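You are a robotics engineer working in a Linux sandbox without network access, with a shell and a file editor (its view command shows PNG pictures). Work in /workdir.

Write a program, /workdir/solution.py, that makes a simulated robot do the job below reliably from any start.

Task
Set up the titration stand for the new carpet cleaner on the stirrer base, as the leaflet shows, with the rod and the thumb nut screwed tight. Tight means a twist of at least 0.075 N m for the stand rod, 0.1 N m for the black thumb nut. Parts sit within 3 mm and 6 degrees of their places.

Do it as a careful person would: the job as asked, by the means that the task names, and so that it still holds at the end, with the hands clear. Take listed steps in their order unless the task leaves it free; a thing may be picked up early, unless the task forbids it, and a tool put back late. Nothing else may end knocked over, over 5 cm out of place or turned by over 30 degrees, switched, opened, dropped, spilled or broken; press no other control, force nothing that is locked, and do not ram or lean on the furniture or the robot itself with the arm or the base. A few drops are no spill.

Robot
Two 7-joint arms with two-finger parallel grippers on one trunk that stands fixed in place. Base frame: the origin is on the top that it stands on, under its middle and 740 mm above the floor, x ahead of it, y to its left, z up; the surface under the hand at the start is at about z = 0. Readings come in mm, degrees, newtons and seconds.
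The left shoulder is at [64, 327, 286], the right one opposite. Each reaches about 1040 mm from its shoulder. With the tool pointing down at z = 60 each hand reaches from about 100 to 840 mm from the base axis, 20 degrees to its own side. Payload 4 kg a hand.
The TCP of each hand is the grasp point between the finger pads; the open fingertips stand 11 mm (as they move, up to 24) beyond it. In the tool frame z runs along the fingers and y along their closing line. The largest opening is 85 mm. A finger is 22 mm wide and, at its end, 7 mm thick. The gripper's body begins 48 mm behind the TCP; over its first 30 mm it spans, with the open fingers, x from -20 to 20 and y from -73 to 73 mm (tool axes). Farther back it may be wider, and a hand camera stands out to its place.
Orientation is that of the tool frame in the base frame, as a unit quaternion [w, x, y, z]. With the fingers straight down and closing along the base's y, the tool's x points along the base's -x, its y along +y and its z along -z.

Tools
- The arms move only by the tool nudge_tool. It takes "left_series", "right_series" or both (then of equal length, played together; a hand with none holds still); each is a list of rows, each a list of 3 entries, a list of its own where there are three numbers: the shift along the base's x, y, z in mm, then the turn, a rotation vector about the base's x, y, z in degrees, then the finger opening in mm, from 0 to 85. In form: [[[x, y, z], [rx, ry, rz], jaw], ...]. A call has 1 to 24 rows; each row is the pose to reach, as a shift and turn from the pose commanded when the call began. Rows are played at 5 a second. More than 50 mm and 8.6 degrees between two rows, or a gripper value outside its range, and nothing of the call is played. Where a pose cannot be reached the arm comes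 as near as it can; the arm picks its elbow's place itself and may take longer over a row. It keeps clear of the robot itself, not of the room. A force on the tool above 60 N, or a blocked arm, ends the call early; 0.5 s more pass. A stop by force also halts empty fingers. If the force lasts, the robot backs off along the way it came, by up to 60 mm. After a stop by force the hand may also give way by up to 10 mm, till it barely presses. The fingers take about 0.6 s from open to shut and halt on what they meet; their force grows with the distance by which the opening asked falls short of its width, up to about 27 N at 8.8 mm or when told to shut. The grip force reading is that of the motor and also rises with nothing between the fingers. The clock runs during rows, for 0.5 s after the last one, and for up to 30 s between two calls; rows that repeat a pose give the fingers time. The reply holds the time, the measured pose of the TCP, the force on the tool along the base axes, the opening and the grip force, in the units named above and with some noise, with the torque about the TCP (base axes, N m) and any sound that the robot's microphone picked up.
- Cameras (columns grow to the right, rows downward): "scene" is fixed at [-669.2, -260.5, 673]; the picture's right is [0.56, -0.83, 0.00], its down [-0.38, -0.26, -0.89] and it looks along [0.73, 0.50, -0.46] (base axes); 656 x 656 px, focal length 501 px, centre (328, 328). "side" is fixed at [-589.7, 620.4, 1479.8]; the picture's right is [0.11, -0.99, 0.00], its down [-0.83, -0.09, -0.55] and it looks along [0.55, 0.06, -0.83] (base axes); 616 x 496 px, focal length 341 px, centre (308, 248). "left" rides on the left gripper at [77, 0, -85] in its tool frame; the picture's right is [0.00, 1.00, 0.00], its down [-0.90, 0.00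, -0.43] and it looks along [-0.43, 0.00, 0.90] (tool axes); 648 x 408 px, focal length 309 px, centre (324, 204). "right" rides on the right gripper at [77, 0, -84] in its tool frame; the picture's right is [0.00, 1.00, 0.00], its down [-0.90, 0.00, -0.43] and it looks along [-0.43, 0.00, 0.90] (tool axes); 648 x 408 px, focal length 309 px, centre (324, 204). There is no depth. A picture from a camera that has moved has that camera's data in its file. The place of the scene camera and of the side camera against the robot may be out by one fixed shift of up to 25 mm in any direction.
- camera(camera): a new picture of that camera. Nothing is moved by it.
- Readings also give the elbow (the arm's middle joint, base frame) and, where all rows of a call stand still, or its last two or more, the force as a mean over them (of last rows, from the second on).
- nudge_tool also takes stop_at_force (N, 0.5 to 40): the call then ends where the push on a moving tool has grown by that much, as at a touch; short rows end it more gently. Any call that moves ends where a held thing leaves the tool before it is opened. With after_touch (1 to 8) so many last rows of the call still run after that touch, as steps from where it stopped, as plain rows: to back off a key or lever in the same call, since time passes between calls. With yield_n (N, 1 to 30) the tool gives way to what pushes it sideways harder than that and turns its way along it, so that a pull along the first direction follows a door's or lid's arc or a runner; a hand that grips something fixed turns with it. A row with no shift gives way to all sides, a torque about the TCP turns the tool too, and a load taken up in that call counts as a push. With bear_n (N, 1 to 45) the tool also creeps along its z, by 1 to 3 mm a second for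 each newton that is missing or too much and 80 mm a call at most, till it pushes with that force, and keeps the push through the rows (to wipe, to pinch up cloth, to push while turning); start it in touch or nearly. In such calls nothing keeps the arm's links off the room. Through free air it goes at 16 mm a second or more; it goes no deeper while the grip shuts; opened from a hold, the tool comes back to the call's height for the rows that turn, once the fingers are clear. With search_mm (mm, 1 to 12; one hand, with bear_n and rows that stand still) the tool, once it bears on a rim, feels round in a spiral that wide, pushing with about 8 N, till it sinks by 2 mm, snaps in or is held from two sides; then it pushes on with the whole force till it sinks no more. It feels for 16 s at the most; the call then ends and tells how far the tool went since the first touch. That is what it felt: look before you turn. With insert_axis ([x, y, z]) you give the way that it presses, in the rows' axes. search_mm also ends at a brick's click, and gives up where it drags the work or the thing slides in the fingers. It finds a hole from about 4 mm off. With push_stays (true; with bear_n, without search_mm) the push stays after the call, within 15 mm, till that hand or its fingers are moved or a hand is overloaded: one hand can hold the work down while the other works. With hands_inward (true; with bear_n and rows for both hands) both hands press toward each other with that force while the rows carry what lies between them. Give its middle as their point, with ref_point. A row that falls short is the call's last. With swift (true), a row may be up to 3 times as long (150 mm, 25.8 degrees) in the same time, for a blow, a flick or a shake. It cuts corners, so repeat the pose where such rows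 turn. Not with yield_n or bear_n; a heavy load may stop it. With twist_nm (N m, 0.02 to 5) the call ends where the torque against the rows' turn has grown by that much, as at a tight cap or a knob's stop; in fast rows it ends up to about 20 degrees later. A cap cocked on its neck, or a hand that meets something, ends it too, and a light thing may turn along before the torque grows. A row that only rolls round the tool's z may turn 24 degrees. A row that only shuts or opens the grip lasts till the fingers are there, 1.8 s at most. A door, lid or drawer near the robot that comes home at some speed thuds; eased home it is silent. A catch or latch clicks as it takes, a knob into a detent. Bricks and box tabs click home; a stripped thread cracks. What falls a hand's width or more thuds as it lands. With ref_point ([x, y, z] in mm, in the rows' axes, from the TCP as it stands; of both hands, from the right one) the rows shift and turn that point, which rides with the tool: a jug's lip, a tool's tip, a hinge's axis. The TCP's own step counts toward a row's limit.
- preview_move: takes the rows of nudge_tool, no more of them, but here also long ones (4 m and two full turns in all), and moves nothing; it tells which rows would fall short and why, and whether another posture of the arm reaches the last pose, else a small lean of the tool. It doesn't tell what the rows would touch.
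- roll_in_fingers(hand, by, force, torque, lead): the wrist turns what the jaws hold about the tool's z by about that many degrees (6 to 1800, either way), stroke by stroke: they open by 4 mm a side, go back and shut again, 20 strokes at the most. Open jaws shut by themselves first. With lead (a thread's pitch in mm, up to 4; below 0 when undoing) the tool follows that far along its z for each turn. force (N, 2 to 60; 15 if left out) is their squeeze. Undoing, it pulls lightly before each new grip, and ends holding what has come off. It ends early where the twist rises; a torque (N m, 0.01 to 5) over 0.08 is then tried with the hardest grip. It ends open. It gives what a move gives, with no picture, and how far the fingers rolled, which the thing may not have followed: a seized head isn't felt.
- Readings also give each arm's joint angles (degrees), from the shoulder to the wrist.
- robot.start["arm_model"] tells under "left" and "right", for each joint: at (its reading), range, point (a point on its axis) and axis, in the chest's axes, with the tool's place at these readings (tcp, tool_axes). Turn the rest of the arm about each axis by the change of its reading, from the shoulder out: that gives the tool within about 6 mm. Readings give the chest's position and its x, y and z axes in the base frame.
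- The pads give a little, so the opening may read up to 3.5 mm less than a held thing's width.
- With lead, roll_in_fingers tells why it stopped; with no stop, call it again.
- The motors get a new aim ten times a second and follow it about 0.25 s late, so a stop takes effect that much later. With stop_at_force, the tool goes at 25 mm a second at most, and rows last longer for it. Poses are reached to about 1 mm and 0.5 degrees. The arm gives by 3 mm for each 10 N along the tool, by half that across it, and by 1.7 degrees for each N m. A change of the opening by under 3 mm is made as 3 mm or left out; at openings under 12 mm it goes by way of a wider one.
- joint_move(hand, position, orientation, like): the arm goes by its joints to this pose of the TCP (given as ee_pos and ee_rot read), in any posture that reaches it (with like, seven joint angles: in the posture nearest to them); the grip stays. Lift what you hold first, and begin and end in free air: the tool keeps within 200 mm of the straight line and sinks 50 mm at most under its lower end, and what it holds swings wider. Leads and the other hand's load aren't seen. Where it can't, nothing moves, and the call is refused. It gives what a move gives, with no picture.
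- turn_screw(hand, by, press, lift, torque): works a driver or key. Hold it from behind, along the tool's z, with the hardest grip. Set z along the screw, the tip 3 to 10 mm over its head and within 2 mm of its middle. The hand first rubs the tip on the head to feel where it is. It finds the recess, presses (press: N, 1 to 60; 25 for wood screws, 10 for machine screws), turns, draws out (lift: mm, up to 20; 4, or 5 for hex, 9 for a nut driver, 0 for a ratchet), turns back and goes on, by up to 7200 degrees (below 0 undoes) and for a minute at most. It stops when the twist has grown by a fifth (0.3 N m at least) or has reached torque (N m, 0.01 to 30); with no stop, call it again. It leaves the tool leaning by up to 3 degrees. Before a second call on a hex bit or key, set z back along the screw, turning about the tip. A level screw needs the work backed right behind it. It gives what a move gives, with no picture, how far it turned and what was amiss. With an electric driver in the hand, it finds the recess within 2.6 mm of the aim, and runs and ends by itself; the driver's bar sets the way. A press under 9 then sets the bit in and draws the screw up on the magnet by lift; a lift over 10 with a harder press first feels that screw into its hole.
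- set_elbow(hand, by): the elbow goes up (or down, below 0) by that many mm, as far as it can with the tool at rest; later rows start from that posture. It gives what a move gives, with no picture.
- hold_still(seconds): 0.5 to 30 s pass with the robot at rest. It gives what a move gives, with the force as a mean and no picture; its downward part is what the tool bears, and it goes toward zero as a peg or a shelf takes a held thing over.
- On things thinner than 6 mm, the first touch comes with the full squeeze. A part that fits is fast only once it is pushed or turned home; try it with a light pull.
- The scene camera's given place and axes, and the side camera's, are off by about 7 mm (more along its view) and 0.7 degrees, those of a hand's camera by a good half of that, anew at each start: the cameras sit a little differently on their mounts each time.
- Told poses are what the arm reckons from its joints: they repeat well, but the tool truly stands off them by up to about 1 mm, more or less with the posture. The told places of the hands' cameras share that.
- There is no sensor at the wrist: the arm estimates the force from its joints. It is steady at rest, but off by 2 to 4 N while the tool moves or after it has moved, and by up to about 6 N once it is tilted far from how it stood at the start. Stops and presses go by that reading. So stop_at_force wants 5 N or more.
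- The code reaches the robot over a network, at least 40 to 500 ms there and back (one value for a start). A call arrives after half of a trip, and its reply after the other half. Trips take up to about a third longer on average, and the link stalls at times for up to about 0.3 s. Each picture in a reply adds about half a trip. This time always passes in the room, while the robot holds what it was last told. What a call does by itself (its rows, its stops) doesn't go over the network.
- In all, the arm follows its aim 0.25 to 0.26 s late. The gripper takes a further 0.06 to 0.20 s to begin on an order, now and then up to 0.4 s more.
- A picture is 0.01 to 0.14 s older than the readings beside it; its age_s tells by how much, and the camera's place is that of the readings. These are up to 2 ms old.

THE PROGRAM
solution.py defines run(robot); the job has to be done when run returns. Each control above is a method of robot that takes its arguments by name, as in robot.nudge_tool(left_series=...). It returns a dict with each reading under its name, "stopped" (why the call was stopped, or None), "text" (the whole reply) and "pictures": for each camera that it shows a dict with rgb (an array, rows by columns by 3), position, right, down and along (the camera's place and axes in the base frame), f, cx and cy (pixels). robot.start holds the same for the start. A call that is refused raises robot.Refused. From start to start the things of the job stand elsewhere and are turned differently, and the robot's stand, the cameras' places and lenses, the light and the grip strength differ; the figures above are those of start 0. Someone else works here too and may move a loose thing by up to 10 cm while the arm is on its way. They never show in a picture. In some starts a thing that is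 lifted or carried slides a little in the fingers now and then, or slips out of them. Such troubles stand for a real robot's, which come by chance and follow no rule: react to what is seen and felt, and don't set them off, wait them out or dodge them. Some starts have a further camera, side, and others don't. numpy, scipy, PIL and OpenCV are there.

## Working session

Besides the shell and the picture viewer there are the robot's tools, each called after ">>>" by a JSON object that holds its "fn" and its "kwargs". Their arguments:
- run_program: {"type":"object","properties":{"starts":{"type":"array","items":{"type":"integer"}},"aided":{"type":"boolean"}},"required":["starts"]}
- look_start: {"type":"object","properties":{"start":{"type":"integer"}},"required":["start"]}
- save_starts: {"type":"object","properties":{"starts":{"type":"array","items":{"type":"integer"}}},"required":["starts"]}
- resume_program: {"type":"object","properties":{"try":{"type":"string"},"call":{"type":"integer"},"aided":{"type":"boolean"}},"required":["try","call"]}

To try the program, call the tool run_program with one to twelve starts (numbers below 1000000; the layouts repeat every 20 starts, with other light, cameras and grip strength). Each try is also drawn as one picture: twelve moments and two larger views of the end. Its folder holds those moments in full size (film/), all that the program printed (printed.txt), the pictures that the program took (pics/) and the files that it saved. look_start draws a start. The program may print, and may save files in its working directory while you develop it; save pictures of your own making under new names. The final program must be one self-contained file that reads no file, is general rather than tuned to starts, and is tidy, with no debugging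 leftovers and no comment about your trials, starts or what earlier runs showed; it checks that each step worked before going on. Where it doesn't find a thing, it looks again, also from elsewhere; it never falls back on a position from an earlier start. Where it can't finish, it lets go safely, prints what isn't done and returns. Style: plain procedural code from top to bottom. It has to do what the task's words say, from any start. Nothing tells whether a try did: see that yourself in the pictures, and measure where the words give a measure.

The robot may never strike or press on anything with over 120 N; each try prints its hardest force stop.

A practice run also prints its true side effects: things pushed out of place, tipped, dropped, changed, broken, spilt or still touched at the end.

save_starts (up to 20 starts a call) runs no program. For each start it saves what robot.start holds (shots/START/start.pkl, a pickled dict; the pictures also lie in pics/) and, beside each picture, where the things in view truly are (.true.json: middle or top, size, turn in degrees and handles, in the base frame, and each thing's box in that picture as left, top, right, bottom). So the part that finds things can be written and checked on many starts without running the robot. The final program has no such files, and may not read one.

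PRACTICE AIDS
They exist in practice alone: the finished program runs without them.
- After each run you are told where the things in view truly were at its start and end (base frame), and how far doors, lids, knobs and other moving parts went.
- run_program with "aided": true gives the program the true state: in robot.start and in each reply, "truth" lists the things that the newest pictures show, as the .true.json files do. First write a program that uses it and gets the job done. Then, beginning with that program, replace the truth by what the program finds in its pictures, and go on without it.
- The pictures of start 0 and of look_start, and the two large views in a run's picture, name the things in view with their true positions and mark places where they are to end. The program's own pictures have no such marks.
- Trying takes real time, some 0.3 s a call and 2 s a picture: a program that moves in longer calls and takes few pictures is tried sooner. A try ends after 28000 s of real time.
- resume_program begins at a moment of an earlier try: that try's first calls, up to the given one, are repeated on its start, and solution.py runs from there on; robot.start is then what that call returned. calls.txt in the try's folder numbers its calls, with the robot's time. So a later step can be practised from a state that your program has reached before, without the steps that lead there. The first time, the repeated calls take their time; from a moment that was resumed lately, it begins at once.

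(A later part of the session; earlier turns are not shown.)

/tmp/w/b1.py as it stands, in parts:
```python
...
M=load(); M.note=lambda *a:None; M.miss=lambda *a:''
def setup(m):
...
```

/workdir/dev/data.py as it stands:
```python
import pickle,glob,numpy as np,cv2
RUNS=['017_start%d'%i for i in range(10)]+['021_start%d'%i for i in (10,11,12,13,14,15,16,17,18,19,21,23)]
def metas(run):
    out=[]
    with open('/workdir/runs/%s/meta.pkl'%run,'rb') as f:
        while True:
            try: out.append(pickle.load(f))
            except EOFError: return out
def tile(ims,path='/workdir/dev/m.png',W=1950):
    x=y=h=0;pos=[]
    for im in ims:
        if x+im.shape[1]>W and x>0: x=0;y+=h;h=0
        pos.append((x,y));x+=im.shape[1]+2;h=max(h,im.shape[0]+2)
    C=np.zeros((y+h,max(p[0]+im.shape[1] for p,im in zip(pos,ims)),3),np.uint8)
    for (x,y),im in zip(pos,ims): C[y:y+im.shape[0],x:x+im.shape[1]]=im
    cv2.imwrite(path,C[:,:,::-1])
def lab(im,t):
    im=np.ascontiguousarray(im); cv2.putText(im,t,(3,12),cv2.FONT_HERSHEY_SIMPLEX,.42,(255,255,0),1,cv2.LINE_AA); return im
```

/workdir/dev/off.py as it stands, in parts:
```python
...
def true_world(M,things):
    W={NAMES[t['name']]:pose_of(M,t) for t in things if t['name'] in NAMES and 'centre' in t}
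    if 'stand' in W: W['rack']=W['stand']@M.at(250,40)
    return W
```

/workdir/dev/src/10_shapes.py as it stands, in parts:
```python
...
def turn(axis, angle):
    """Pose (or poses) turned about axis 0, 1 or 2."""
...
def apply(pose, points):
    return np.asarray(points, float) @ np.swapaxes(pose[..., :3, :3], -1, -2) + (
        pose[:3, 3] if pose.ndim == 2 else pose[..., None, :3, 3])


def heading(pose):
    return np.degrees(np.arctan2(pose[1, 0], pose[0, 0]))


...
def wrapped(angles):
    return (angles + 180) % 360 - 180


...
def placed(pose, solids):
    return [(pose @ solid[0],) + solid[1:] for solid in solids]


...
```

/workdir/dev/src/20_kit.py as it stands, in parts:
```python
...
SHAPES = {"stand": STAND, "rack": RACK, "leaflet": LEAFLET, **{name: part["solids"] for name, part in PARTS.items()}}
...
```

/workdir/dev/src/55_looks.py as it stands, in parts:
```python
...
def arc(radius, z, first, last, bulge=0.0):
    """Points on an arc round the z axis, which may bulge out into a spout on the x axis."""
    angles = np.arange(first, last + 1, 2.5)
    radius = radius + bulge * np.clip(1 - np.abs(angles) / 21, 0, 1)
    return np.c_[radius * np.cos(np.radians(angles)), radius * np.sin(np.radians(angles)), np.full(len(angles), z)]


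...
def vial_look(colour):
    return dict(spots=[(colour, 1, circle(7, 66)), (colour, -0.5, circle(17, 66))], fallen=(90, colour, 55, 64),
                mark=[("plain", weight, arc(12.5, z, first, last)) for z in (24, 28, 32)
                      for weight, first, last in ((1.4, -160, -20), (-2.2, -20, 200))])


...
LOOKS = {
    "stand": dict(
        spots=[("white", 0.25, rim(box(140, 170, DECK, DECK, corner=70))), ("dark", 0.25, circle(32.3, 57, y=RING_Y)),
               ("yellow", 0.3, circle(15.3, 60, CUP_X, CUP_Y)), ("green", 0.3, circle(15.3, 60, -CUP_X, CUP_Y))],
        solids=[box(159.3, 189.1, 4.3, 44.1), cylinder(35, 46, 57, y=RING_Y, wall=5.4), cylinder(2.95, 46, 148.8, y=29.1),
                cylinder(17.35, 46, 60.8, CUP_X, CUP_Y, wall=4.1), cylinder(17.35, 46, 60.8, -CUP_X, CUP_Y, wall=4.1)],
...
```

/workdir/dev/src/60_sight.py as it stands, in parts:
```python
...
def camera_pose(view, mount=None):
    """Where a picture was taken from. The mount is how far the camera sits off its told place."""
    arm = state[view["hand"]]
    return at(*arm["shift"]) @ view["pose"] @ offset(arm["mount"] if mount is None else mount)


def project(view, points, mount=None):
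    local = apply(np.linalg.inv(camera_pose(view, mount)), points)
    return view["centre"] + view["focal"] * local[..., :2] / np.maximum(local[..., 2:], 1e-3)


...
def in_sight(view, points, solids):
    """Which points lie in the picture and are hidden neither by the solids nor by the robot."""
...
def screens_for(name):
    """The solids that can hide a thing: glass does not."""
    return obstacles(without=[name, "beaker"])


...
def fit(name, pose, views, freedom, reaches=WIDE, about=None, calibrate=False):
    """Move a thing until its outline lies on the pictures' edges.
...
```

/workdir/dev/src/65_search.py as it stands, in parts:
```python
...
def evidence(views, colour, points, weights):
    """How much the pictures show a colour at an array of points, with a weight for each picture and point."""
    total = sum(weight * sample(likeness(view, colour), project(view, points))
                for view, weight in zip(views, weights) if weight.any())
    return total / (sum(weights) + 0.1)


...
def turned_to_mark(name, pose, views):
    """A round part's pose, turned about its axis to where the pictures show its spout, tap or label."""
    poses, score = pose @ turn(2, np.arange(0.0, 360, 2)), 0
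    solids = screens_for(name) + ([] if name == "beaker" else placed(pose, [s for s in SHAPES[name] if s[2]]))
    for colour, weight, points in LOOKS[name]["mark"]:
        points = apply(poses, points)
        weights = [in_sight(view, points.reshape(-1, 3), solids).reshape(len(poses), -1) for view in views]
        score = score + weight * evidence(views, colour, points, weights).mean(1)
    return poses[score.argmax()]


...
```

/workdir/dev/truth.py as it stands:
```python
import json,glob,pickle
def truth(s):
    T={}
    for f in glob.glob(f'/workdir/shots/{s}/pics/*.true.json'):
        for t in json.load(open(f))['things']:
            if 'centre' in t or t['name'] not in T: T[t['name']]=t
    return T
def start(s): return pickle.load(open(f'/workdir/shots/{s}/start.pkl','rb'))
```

View /workdir/start0/pics/000_scene.png

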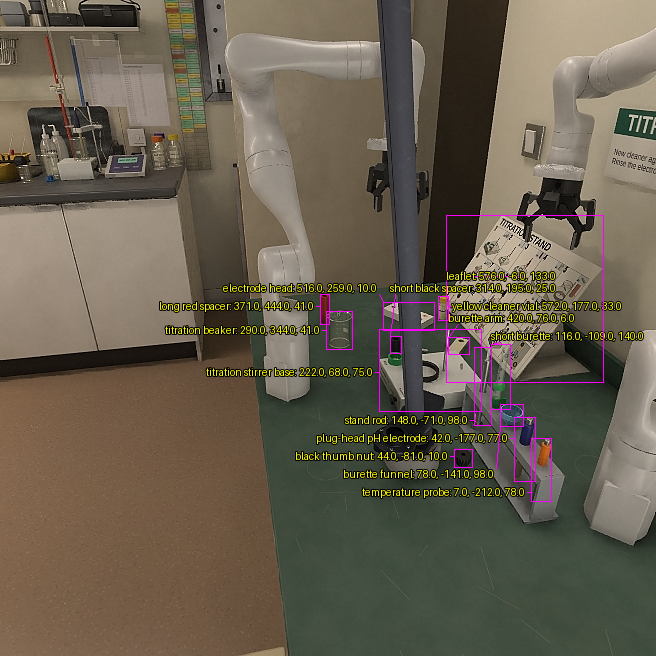

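```bash
cd /workdir; ls pics pics/* | head -30; ls /tmp/*.png /tmp/w/*.png 2>/dev/null | head -50; cat dev/rect.py | head -30; cat dev/off.py dev/pv.py
```

```text
pics:
/tmp/lay.png
import sys; sys.path.insert(0,'/workdir/dev')
from fitparts import *
cl,cr=np.load('/workdir/dev/cal2.npy')
def side(v,cal,c,z0,z1,w,s=4):
    # rectify onto the vertical plane through c facing the camera
    e=campose(v,cal)[0]; d=e[:2]-c; d/=np.linalg.norm(d); t=np.array([-d[1],d[0]])
    a,z=np.meshgrid(np.arange(-w,w,1/s),np.arange(z1,z0,-1/s))
    P=np.stack([c[0]+a*t[0],c[1]+a*t[1],z],-1); px=proj(v,cal,P.reshape(-1,3)).reshape(*a.shape,2).astype(np.float32)
    im=cv2.remap(v['rgb'],px[...,0],px[...,1],cv2.INTER_CUBIC)[:,:,::-1].copy()
    for zz in range(int(z0//10+1)*10,int(z1),10):
        y=int((z1-zz)*s); cv2.line(im,(0,y),(8,y),(0,255,255),1); cv2.putText(im,str(zz),(9,y+4),0,.35,(0,255,255))
    for aa in range(-w//5*5,w,5): cv2.line(im,(int((aa+w)*s),0),(int((aa+w)*s),12 if aa==0 else 6),(0,255,255),1)
    return im
if __name__=='__main__':
    ims=[side(OLD[5],cr,np.array([355,-245.]),0,230,22),side(OLD[5],cr,np.array([355,-295.]),0,230,22),side(V[34],cr,np.array([355,-295.]),0,230,22),side(V[29],cr,np.array([355,-295.]),0,230,22)]
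    ims+=[side(V[34],cr,np.array([355,y]),0,160,24) for y in(-345.,-395.,-445.)]
    ims+=[side(V[20],cl,np.array([365,334.]),-15,125,42)]
    ims+=[side(V[k],cl,np.array(c),-15,85,20,5) for k,c in[(19,[373,264.]),(20,[373,264.]),(21,[373,264.]),(22,[373,264.]),(23,[373,264.]),(20,[355,405.]),(22,[355,405.]),(23,[355,405.]),(24,[355,405.])]]
    tile(ims)
# offline helpers: load the sources into one namespace
import sys,glob,types,json,pickle,numpy as np
sys.path.insert(0,'/workdir/dev')
from truth import truth,start
np.set_printoptions(precision=2,suppress=True,linewidth=170)
def load(skip=('9',)):
    M=types.ModuleType('sol')
    for f in sorted(glob.glob('/workdir/dev/src/*.py')):
        if not f.split('/')[-1].startswith(skip): exec(compile(open(f).read(),f,'exec'),M.__dict__)
    return M
NAMES={'titration beaker':'beaker','large stir bar':'stir bar','long red spacer':'long red spacer','short black spacer':'short black spacer','electrode head':'electrode head','plug-head pH electrode':'pH electrode','temperature probe':'temperature probe','short burette':'burette','burette arm':'burette arm','burette funnel':'funnel','green cleaner vial':'green vial','yellow cleaner vial':'yellow vial','stand rod':'stand rod','black thumb nut':'thumb nut','leaflet':'leaflet','titration stirrer base':'stand'}
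def pose_of(M,t):
    n=NAMES[t['name']]; T=M.at(t['centre'][0],t['centre'][1],t['foot_top_z'][0],t['yaw'])
    return T@M.at(y={'stand':6.5,'burette':-4.5,'leaflet':-96.5}.get(n,0))
def true_world(M,things):
    W={NAMES[t['name']]:pose_of(M,t) for t in things if t['name'] in NAMES and 'centre' in t}
    if 'stand' in W: W['rack']=W['stand']@M.at(250,40)
    return W
# offline perception harness
import sys; sys.path.insert(0,'/workdir/dev')
from off import *
from data import *
import time
from scipy.spatial.transform import Rotation as Rot
def setup(M):
    M.world.clear(); M.state.clear()
    for h in M.HANDS: M.state[h]=dict(mount=np.zeros(6),shift=np.zeros(3),load=None)
def setreadings(M,m):
    h=m['hand']; x,y,z,w=Rot.from_matrix(m['tool'][:3,:3]).as_quat()
    M.state['readings']={h+'_ee_pos':m['tool'][:3,3],h+'_ee_rot':[w,x,y,z],h+'_opening':m['opening'],**{k+'_joint angles':v for k,v in m['joints'].items()}}
def view(M,m):
    setreadings(M,m); v=M.view_of(m['hand'],m['pic']); v['m']=m; return v
def sv(r): return pickle.load(open('/tmp/sv_%s.pkl'%r,'rb'))
def tw(M,ms):
    W={}
    for m in ms: W.update(true_world(M,m['truth']))
    return W
def err(M,A,B):
    D=np.linalg.inv(B)@A; return np.r_[A[:3,3]-B[:3,3],M.heading(D)]
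def draw(M,v,name,pose,s=3,pad=10,t='',gain=None,own=True):
    eye=M.apply(np.linalg.inv(pose),M.camera_pose(v)[:3,3]); P=M.apply(pose,M.outline(name,eye)[:,:3])
    ok=M.in_sight(v,P,M.screens_for(name)+(M.placed(pose,M.LOOKS[name].get('solids',M.SHAPES[name])) if name!='beaker' else []))
    px=M.project(v,P); lo=np.clip(px.min(0)-pad,0,[640,400]).astype(int); hi=np.clip(px.max(0)+pad,lo+8,[648,408]).astype(int)
    im=v['m']['pic']['rgb'][lo[1]:hi[1],lo[0]:hi[0]]
    if gain: im=np.clip(im*(gain/np.percentile(im,98)),0,255).astype(np.uint8)
    im=cv2.resize(im,None,fx=s,fy=s,interpolation=cv2.INTER_CUBIC)
    for p in (px[ok]-lo+.5)*s-.5: cv2.circle(im,(int(round(p[0]*8)),int(round(p[1]*8))),6,(255,0,255),-1,cv2.LINE_AA,3)
    return lab(im,t)ls: cannot access 'pics/*': No such file or directory
```

```bash
mkdir -p /tmp/w; cd /workdir; ls runs | tr '\n' ' '; cat > /tmp/w/lf.py <<'E'
import sys; sys.path.insert(0,'/workdir/dev')
from data import *
import json,glob
# find old pictures that show the leaflet large
for f in sorted(glob.glob('/workdir/runs/00[1-3]*/pics/*.png'))[:80]: print(f.split('runs/')[1],end=' ')
E
python3 /tmp/w/lf.py
```

```text
002_start2 003_start2 004_start2 005_start2 006_start2 007_start2 008_start2 009_start2 010_start2 011_start2 012_start2 013_start2 014_start2 015_start0 016_start0 016_start1 016_start2 016_start3 017_start0 017_start1 017_start2 017_start3 017_start4 017_start5 017_start6 017_start7 017_start8 017_start9 018_start5 019_start5 020_start5 021_start10 021_start11 021_start12 021_start13 021_start14 021_start15 021_start16 021_start17 021_start18 021_start19 021_start21 021_start23 022_start1 022_start11 022_start5 023_start1 023_start2 023_start5 024_start1 024_start2 024_start5 025_start16 025_start19 025_start2 025_start5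 026_start0 026_start2 026_start5 026_start8 002_start2/pics/000_left.png 002_start2/pics/000_right.png 002_start2/pics/000_scene.png 002_start2/pics/000_side.png 002_start2/pics/002_left.png 002_start2/pics/004_left.png 002_start2/pics/007_left.png 002_start2/pics/009_left.png 002_start2/pics/011_left.png 002_start2/pics/014_left.png 002_start2/pics/016_left.png 002_start2/pics/018_left.png 002_start2/pics/021_left.png 002_start2/pics/023_left.png 003_start2/pics/000_left.png 003_start2/pics/000_right.png 003_start2/pics/000_scene.png 003_start2/pics/000_side.png 003_start2/pics/003_right.png 
```

```bash
cd /workdir; cat > /tmp/w/lf.py <<'E'
import sys; sys.path.insert(0,'/workdir/dev')
from data import *
import json,glob
ims=[]
for f in sorted(glob.glob('/workdir/runs/00[2-5]*/pics/*_left.png')+glob.glob('/workdir/runs/00[2-5]*/pics/*_right.png')):
    im=cv2.imread(f)[:,:,::-1]
    ims.append(lab(cv2.resize(im,None,fx=.3,fy=.3,interpolation=cv2.INTER_AREA),f.split('runs/')[1].replace('_start2/pics','')))
print(len(ims)); tile(ims[:60],W=1600)
E
python3 /tmp/w/lf.py
```

```text
50
```

View /workdir/dev/m.png

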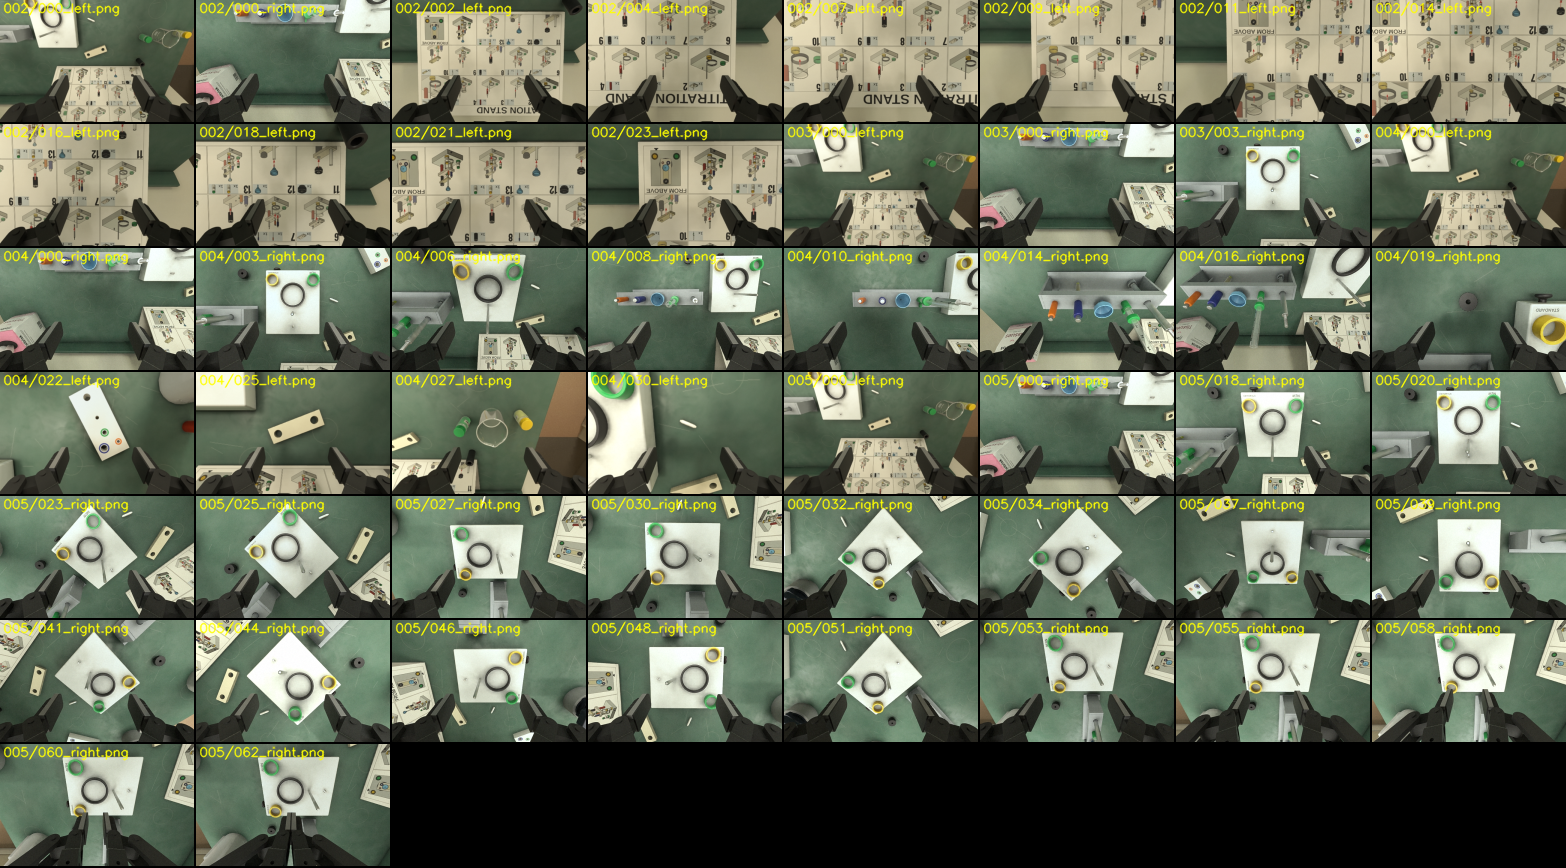

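```bash
cd /workdir; python3 - <<'E'
import cv2,numpy as np
a=cv2.imread('runs/002_start2/pics/021_left.png')[::-1,::-1]; b=cv2.imread('runs/002_start2/pics/023_left.png')[::-1,::-1]
a=cv2.resize(a[130:400,130:648],None,fx=3,fy=3,interpolation=cv2.INTER_CUBIC)
cv2.imwrite('dev/m.png',a)
E
```

```text
(no output)
```

View /workdir/dev/m.png

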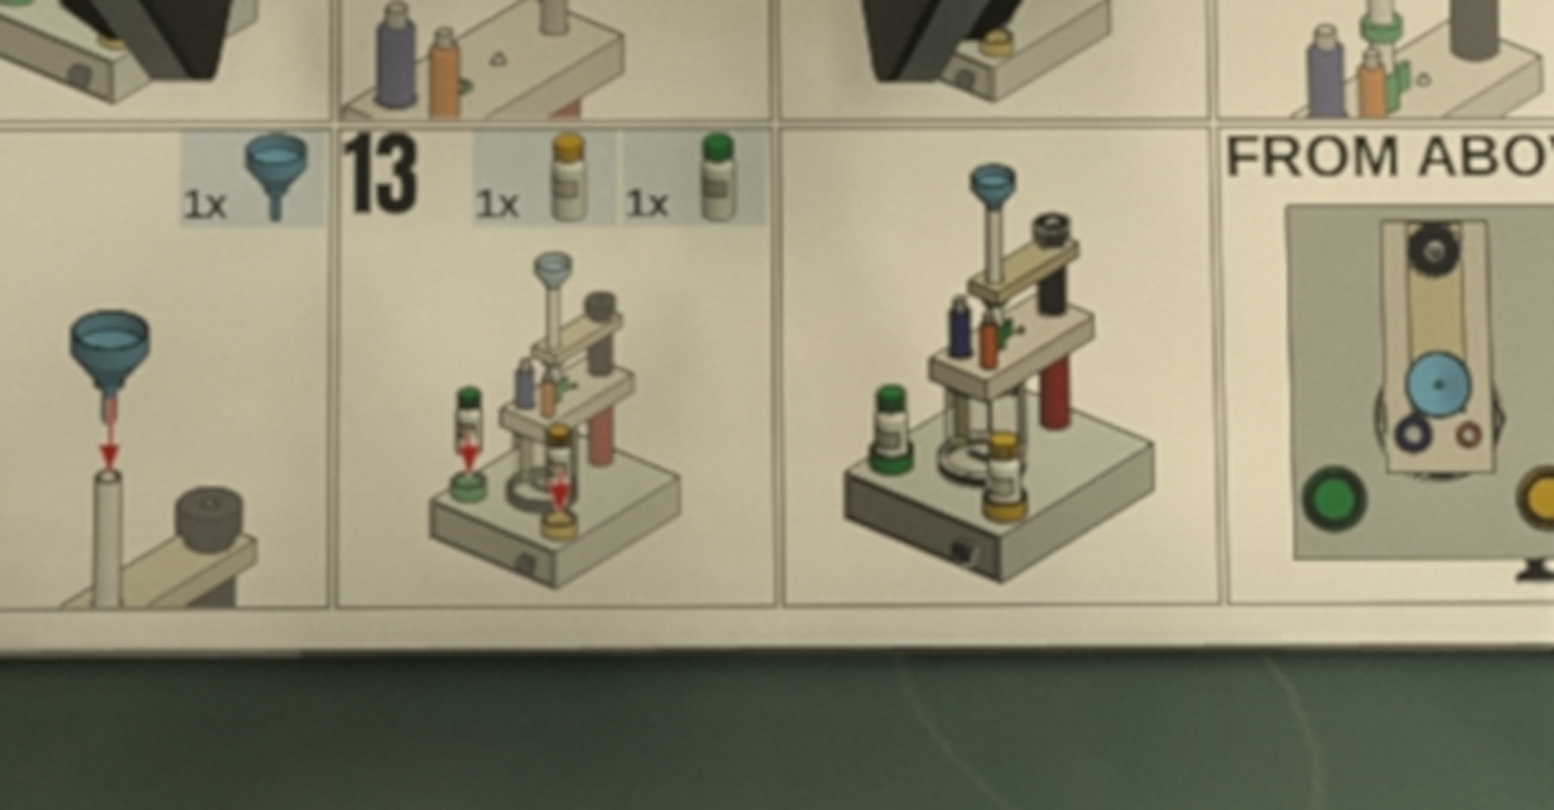

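```bash
cd /workdir; cat > /tmp/w/v1.py <<'E'
import sys; sys.path.insert(0,'/tmp/w')
from b1 import *
ims=[]
for run in ['022_start1','022_start5','022_start11']:
    n=0
    for m in metas(run):
        if 'vial' in m['tag'] or m['tag'].startswith('look_from'):
            v=setup(m); W=true_world(M,m['truth'])
            for name in ('yellow vial','green vial'):
                if name in W and (name in m['tag'] or (m['tag'].startswith('look_from') and name=='yellow vial')):
                    c=M.project(v,M.apply(W[name],[0,0,33])); x,y=int(c[0]),int(c[1])
                    if 50<x<600 and 50<y<360:
                        im=m['pic']['rgb'][y-50:y+50,x-40:x+40]
                        e=M.apply(np.linalg.inv(W[name]),M.camera_pose(v)[:3,3])
                        ims.append(lab(cv2.resize(im,None,fx=2,fy=2,interpolation=cv2.INTER_CUBIC),'%s az%.0f el%.0f'%(m['tag'][:7],np.degrees(np.arctan2(e[1],e[0])),np.degrees(np.arctan2(e[2]-28,np.hypot(*e[:2]))))))
print(len(ims)); tile(ims[:55],W=1800)
E
python3 /tmp/w/v1.py
```

```text
73
```

View /workdir/dev/m.png

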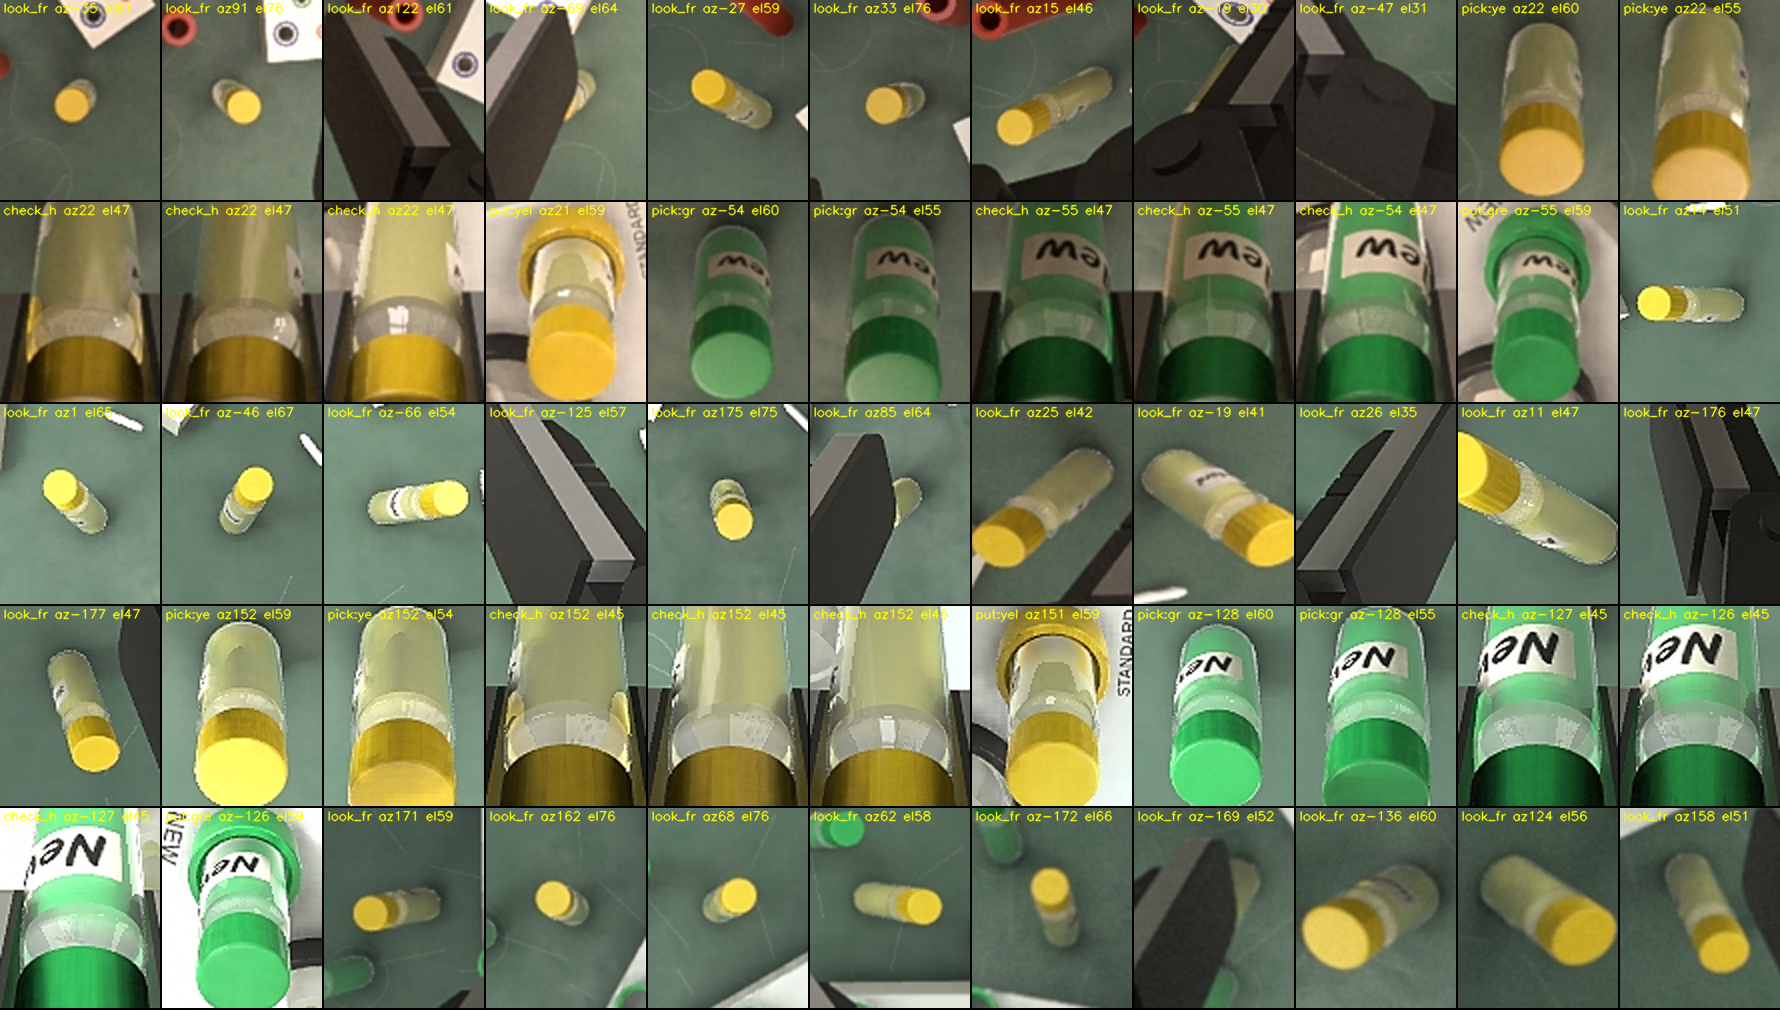

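```bash
cd /workdir; for s in 1 5 11; do echo == $s; grep -E -A9 "plan (stand rod|thumb nut)" runs/022_start$s/log.txt | grep -E "hold|down" | cut -c1-170; grep -E "SEAT (stand|thumb)|screw|TROUBLE" runs/022_start$s/log.txt | cut -c1-220; done; grep -h -i "roll_in" -A0 runs/022_start1/calls.txt | tail -3 | cut -c1-400
```

```text
== 1
 194.8     hold stand rod 0.75 op 12.0 [0.  0.1 0. ] err [-1.1 -0.2  0. ] yaw 0 tilt 0
 196.9     hold stand rod 0.80 op 12.0 [-0.   0.1 -0.3] err [-1.1  0.3 -0. ] yaw -0 tilt 0
 200.7     hold stand rod 0.84 op 12.0 [-0.   0.3 -1.2] err [-1.  -1.  -1.2] yaw 0 tilt 0
 213.7     down 4.9 [0. 0.] [-0.4 -0.3] [-1.4, 1.0, 0.5] stopped in row 6 (right hand): the force on the tool changed by as much as was asked; the commanded pose now lies
 801.4     hold thumb nut 0.45 op 29.7 [-0.   0.8 -0. ] err [-1.1 -0.  -0. ] yaw -84 tilt 0
 803.3     hold thumb nut 0.51 op 29.7 [-0.  -0.2  1. ] err [-0.3  0.2  0.6] yaw -84 tilt 0
 808.0     hold thumb nut 0.48 op 29.7 [ 0.  -0.1 -0.7] err [-0.4  0.   0.4] yaw -85 tilt 0
 815.8     down 6.7 [0. 0.] [-0.1  0.3] [-1.1, -1.3, -0.1] stopped in row 3 (right hand): the force on the tool changed by as much as was asked; the commanded pose now li
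 216.4 SEAT stand rod err [ -0.4  -0.2 -85.1] yaw -0 tilt 0
 216.4 screw stand rod right 1.2626238787045607
 422.9   screwed stand rod -1.1 the twist at the wrist rose to the torque asked for 53.0 [-0.13, 0.08, 0.12]
 818.0 SEAT thumb nut err [ -0.1  -0.2 -39.3] yaw -85 tilt 0
 818.0 screw thumb nut right 6.6975377877744755
1027.5   screwed thumb nut 0.6 the twist at the wrist rose to the torque asked for 101.0 [-0.02, 0.12, 0.04]
== 5
 173.8     hold stand rod 0.73 op 12.2 [ 0.  -1.5  0. ] err [ 1.  -0.2 -0. ] yaw -0 tilt 0
 175.7     hold stand rod 0.80 op 12.2 [-0.   0.9 -0.6] err [ 0.4  0.1 -0.4] yaw -0 tilt 0
 179.3     hold stand rod 0.80 op 12.2 [ 0.   0.7 -0.5] err [ 0.1  0.4 -1.2] yaw -0 tilt 0
 191.8     down 5.2 [0. 0.] [-1.2  0.6] [-0.5, 2.0, -1.5] stopped in row 5 (left hand): the force on the tool changed by as much as was asked; the commanded pose now lies
 796.3     hold thumb nut 0.67 op 30.0 [0. 1. 0.] err [-0.4  0.4  0. ] yaw -176 tilt 0
 798.0     hold thumb nut 0.54 op 30.0 [0.  0.2 0.3] err [-0.6 -0.1  0.1] yaw -176 tilt 0
 802.5     hold thumb nut 0.62 op 28.9 [-0.  -0.2 -0.7] err [ 0.4 -0.  -0.2] yaw -166 tilt 0
 810.1     down 5.9 [0. 0.] [-0.8  0.4] [-1.0, 2.0, 2.1] stopped in row 3 (right hand): the force on the tool changed by as much as was asked; the commanded pose now lies
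 194.3 SEAT stand rod err [ -0.2   1.7 -85.8] yaw 0 tilt 0
 194.3 screw stand rod left 1.3259044132496243
 397.3   screwed stand rod -0.7 the twist at the wrist rose to the torque asked for 42.0 [-0.06, 0.02, 0.13]
 530.4 TROUBLE electrode head the left hand did not get where it was sent
 547.6 TROUBLE electrode head the electrode head is not where it was
 812.2 SEAT thumb nut err [  0.7  -0.5 -40.1] yaw -166 tilt 0
 812.2 screw thumb nut left 6.76031078074843
1025.3   screwed thumb nut -0.1 the twist at the wrist rose to the torque asked for 70.0 [-0.13, 0.03, -0.01]
== 11
 183.7     hold stand rod 0.71 op 11.9 [-0.  -0.3  0. ] err [0.3 0.  0. ] yaw 0 tilt 0
 185.9     hold stand rod 0.87 op 11.9 [-0.   0.3 -0. ] err [-0.3  0.3 -0.5] yaw 0 tilt 0
 189.8     hold stand rod 0.83 op 11.9 [ 0.  -0.7 -0.9] err [-1.3  0.5 -1.4] yaw -0 tilt 0
 203.1     down 5.5 [0. 0.] [-0.7  0.6] [-0.4, 2.7, -0.5] stopped in row 4 (left hand): the force on the tool changed by as much as was asked; the commanded pose now lies
 830.3     hold thumb nut 0.60 op 28.0 [-0.  -0.7 -0. ] err [0.9 0.5 0. ] yaw -112 tilt 0
 832.4     hold thumb nut 0.53 op 28.0 [-0.   0.  -0.1] err [0.4 0.8 0.4] yaw -112 tilt 0
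 840.1     hold thumb nut 0.53 op 28.0 [-0.  0. -1.] err [ 1.2 -0.4 -1. ] yaw -111 tilt 0
 848.4     down 5.2 [0. 0.] [0.  0.2] [0.0, 1.4, 2.0] stopped in row 3 (right hand): the force on the tool changed by as much as was asked; the commanded pose now lies on
 205.9 SEAT stand rod err [ -1.5  -0.2 -84.5] yaw 0 tilt 0
 205.9 screw stand rod left 1.325171885024924
 413.1   screwed stand rod -0.5 the twist at the wrist rose to the torque asked for 42.0 [-0.17, 0.05, 0.13]
 470.3 TROUBLE beaker the beaker is not where it was
 528.8 TROUBLE stir bar the right hand did not get where it was sent
 850.8 SEAT thumb nut err [  1.7  -0.6 -41.8] yaw -111 tilt 0
 850.8 screw thumb nut left 6.765542436335764
1069.2   screwed thumb nut -0.9 the twist at the wrist rose to the torque asked for 101.0 [-0.23, 0.16, 0.02]
383 1006.6 s roll_in_fingers
--
385 1027.5 s roll_in_fingers
```

```bash
cd /workdir; cp -r dev/src dev/src_v2; python3 - <<'E'
import re
def sub(f,a,b,n=1):
    p='/workdir/dev/src/'+f; s=open(p).read(); assert s.count(a)>=1,(f,a); 
    if n==1: assert s.count(a)==1,(f,a,s.count(a))
    open(p,'w').write(s.replace(a,b))
sub('55_looks.py','''                mark=[("plain", weight, arc(12.5, z, first, last)) for z in (24, 28, 32)
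                      for weight, first, last in ((1.4, -160, -20), (-2.2, -20, 200))])''',
'''                mark=[("plain", weight, np.vstack([arc(12.5, z, first, last) for z in (23, 25.5, 28, 30.5, 33)]))
                      for weight, first, last in ((1.4, -160, -20), (-2.2, -17.5, 197.5))])''')
sub('65_search.py','''    poses, score = pose @ turn(2, np.arange(0.0, 360, 2)), 0
    solids = screens_for(name) + ([] if name == "beaker" else placed(pose, [s for s in SHAPES[name] if s[2]]))
    for colour, weight, points in LOOKS[name]["mark"]:
        points = apply(poses, points)
        weights = [in_sight(view, points.reshape(-1, 3), solids).reshape(len(poses), -1) for view in views]
        score = score + weight * evidence(views, colour, points, weights).mean(1)
    return poses[score.argmax()]
''','''    turns, score = turn(2, np.arange(0.0, 360, 2.5)), 0
    solids = screens_for(name) + ([] if name == "beaker" else placed(pose, [solid for solid in SHAPES[name] if solid[2]]))
    for colour, weight, mark in LOOKS[name]["mark"]:
        ring, index = np.unique(apply(turns, mark).round(2).reshape(-1, 3), axis=0, return_inverse=True)
        points, onward = apply(pose, ring), apply(pose @ turn(2, 5.0), ring)
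        weights = [in_sight(view, points, solids) * ((project(view, onward) - project(view, points)) ** 2).sum(-1)
                   for view in views]
        score = score + weight * evidence(views, colour, points[None], weights)[0, index.reshape(len(turns), -1)].mean(1)
    return pose @ turns[score.argmax()]
''')
E
cat > /tmp/w/v2.py <<'E'
import sys; sys.path.insert(0,'/tmp/w')
from b1 import *
import time
for run in ['022_start1','022_start5','022_start11']:
    ms=metas(run); cal=ms[-1]['cal']
    for name in ('yellow vial','green vial','beaker'):
        far=[];near=[];T=None
        for m in ms:
            m=dict(m,cal=cal)
            if m['tag'].startswith('look_from') and m['t']<190:
                far.append(setup(m)); W=true_world(M,m['truth']); T=W.get(name,T)
            if m['tag']=='pick:'+name: near.append(setup(m)); wm=m
        setup(wm); P=wm['world'][name]; t=time.time(); o=[]
        for vs in (far,far+near):
            p=M.turned_to_mark(name,P,vs); o.append(M.wrapped(M.heading(p)-M.heading(T)))
        dr=[M.heading(np.linalg.inv(T)@M.fit(name,T,[v],M.FLAT)[0]) for v in near]
        print(run,name,np.array(o),'drift',np.array(dr),'%.1fs'%(time.time()-t))
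E
python3 /tmp/w/v2.py
```

```text
022_start1 yellow vial [3.31 0.81] drift [-0.96 -2.31] 1.2s
022_start1 green vial [1.29 1.29] drift [1.55 0.53] 1.0s
022_start1 beaker [-0.27 -0.27] drift [-0.28 -0.43] 0.6s
022_start5 yellow vial [2.34 2.34] drift [ 0.74 -0.2 ] 1.1s
022_start5 green vial [8.57 3.57] drift [4.73 4.5 ] 1.0s
022_start5 beaker [-1.01 -1.01] drift [-1.03 -1.01] 0.6s
022_start11 yellow vial [-4.51 -2.01] drift [-2.62 -0.85] 1.2s
022_start11 green vial [4.34 4.34] drift [ 3.6  -1.91] 1.0s
022_start11 beaker [-76.55  -1.55] drift [-0.74 -0.   -0.  ] 0.6s
```

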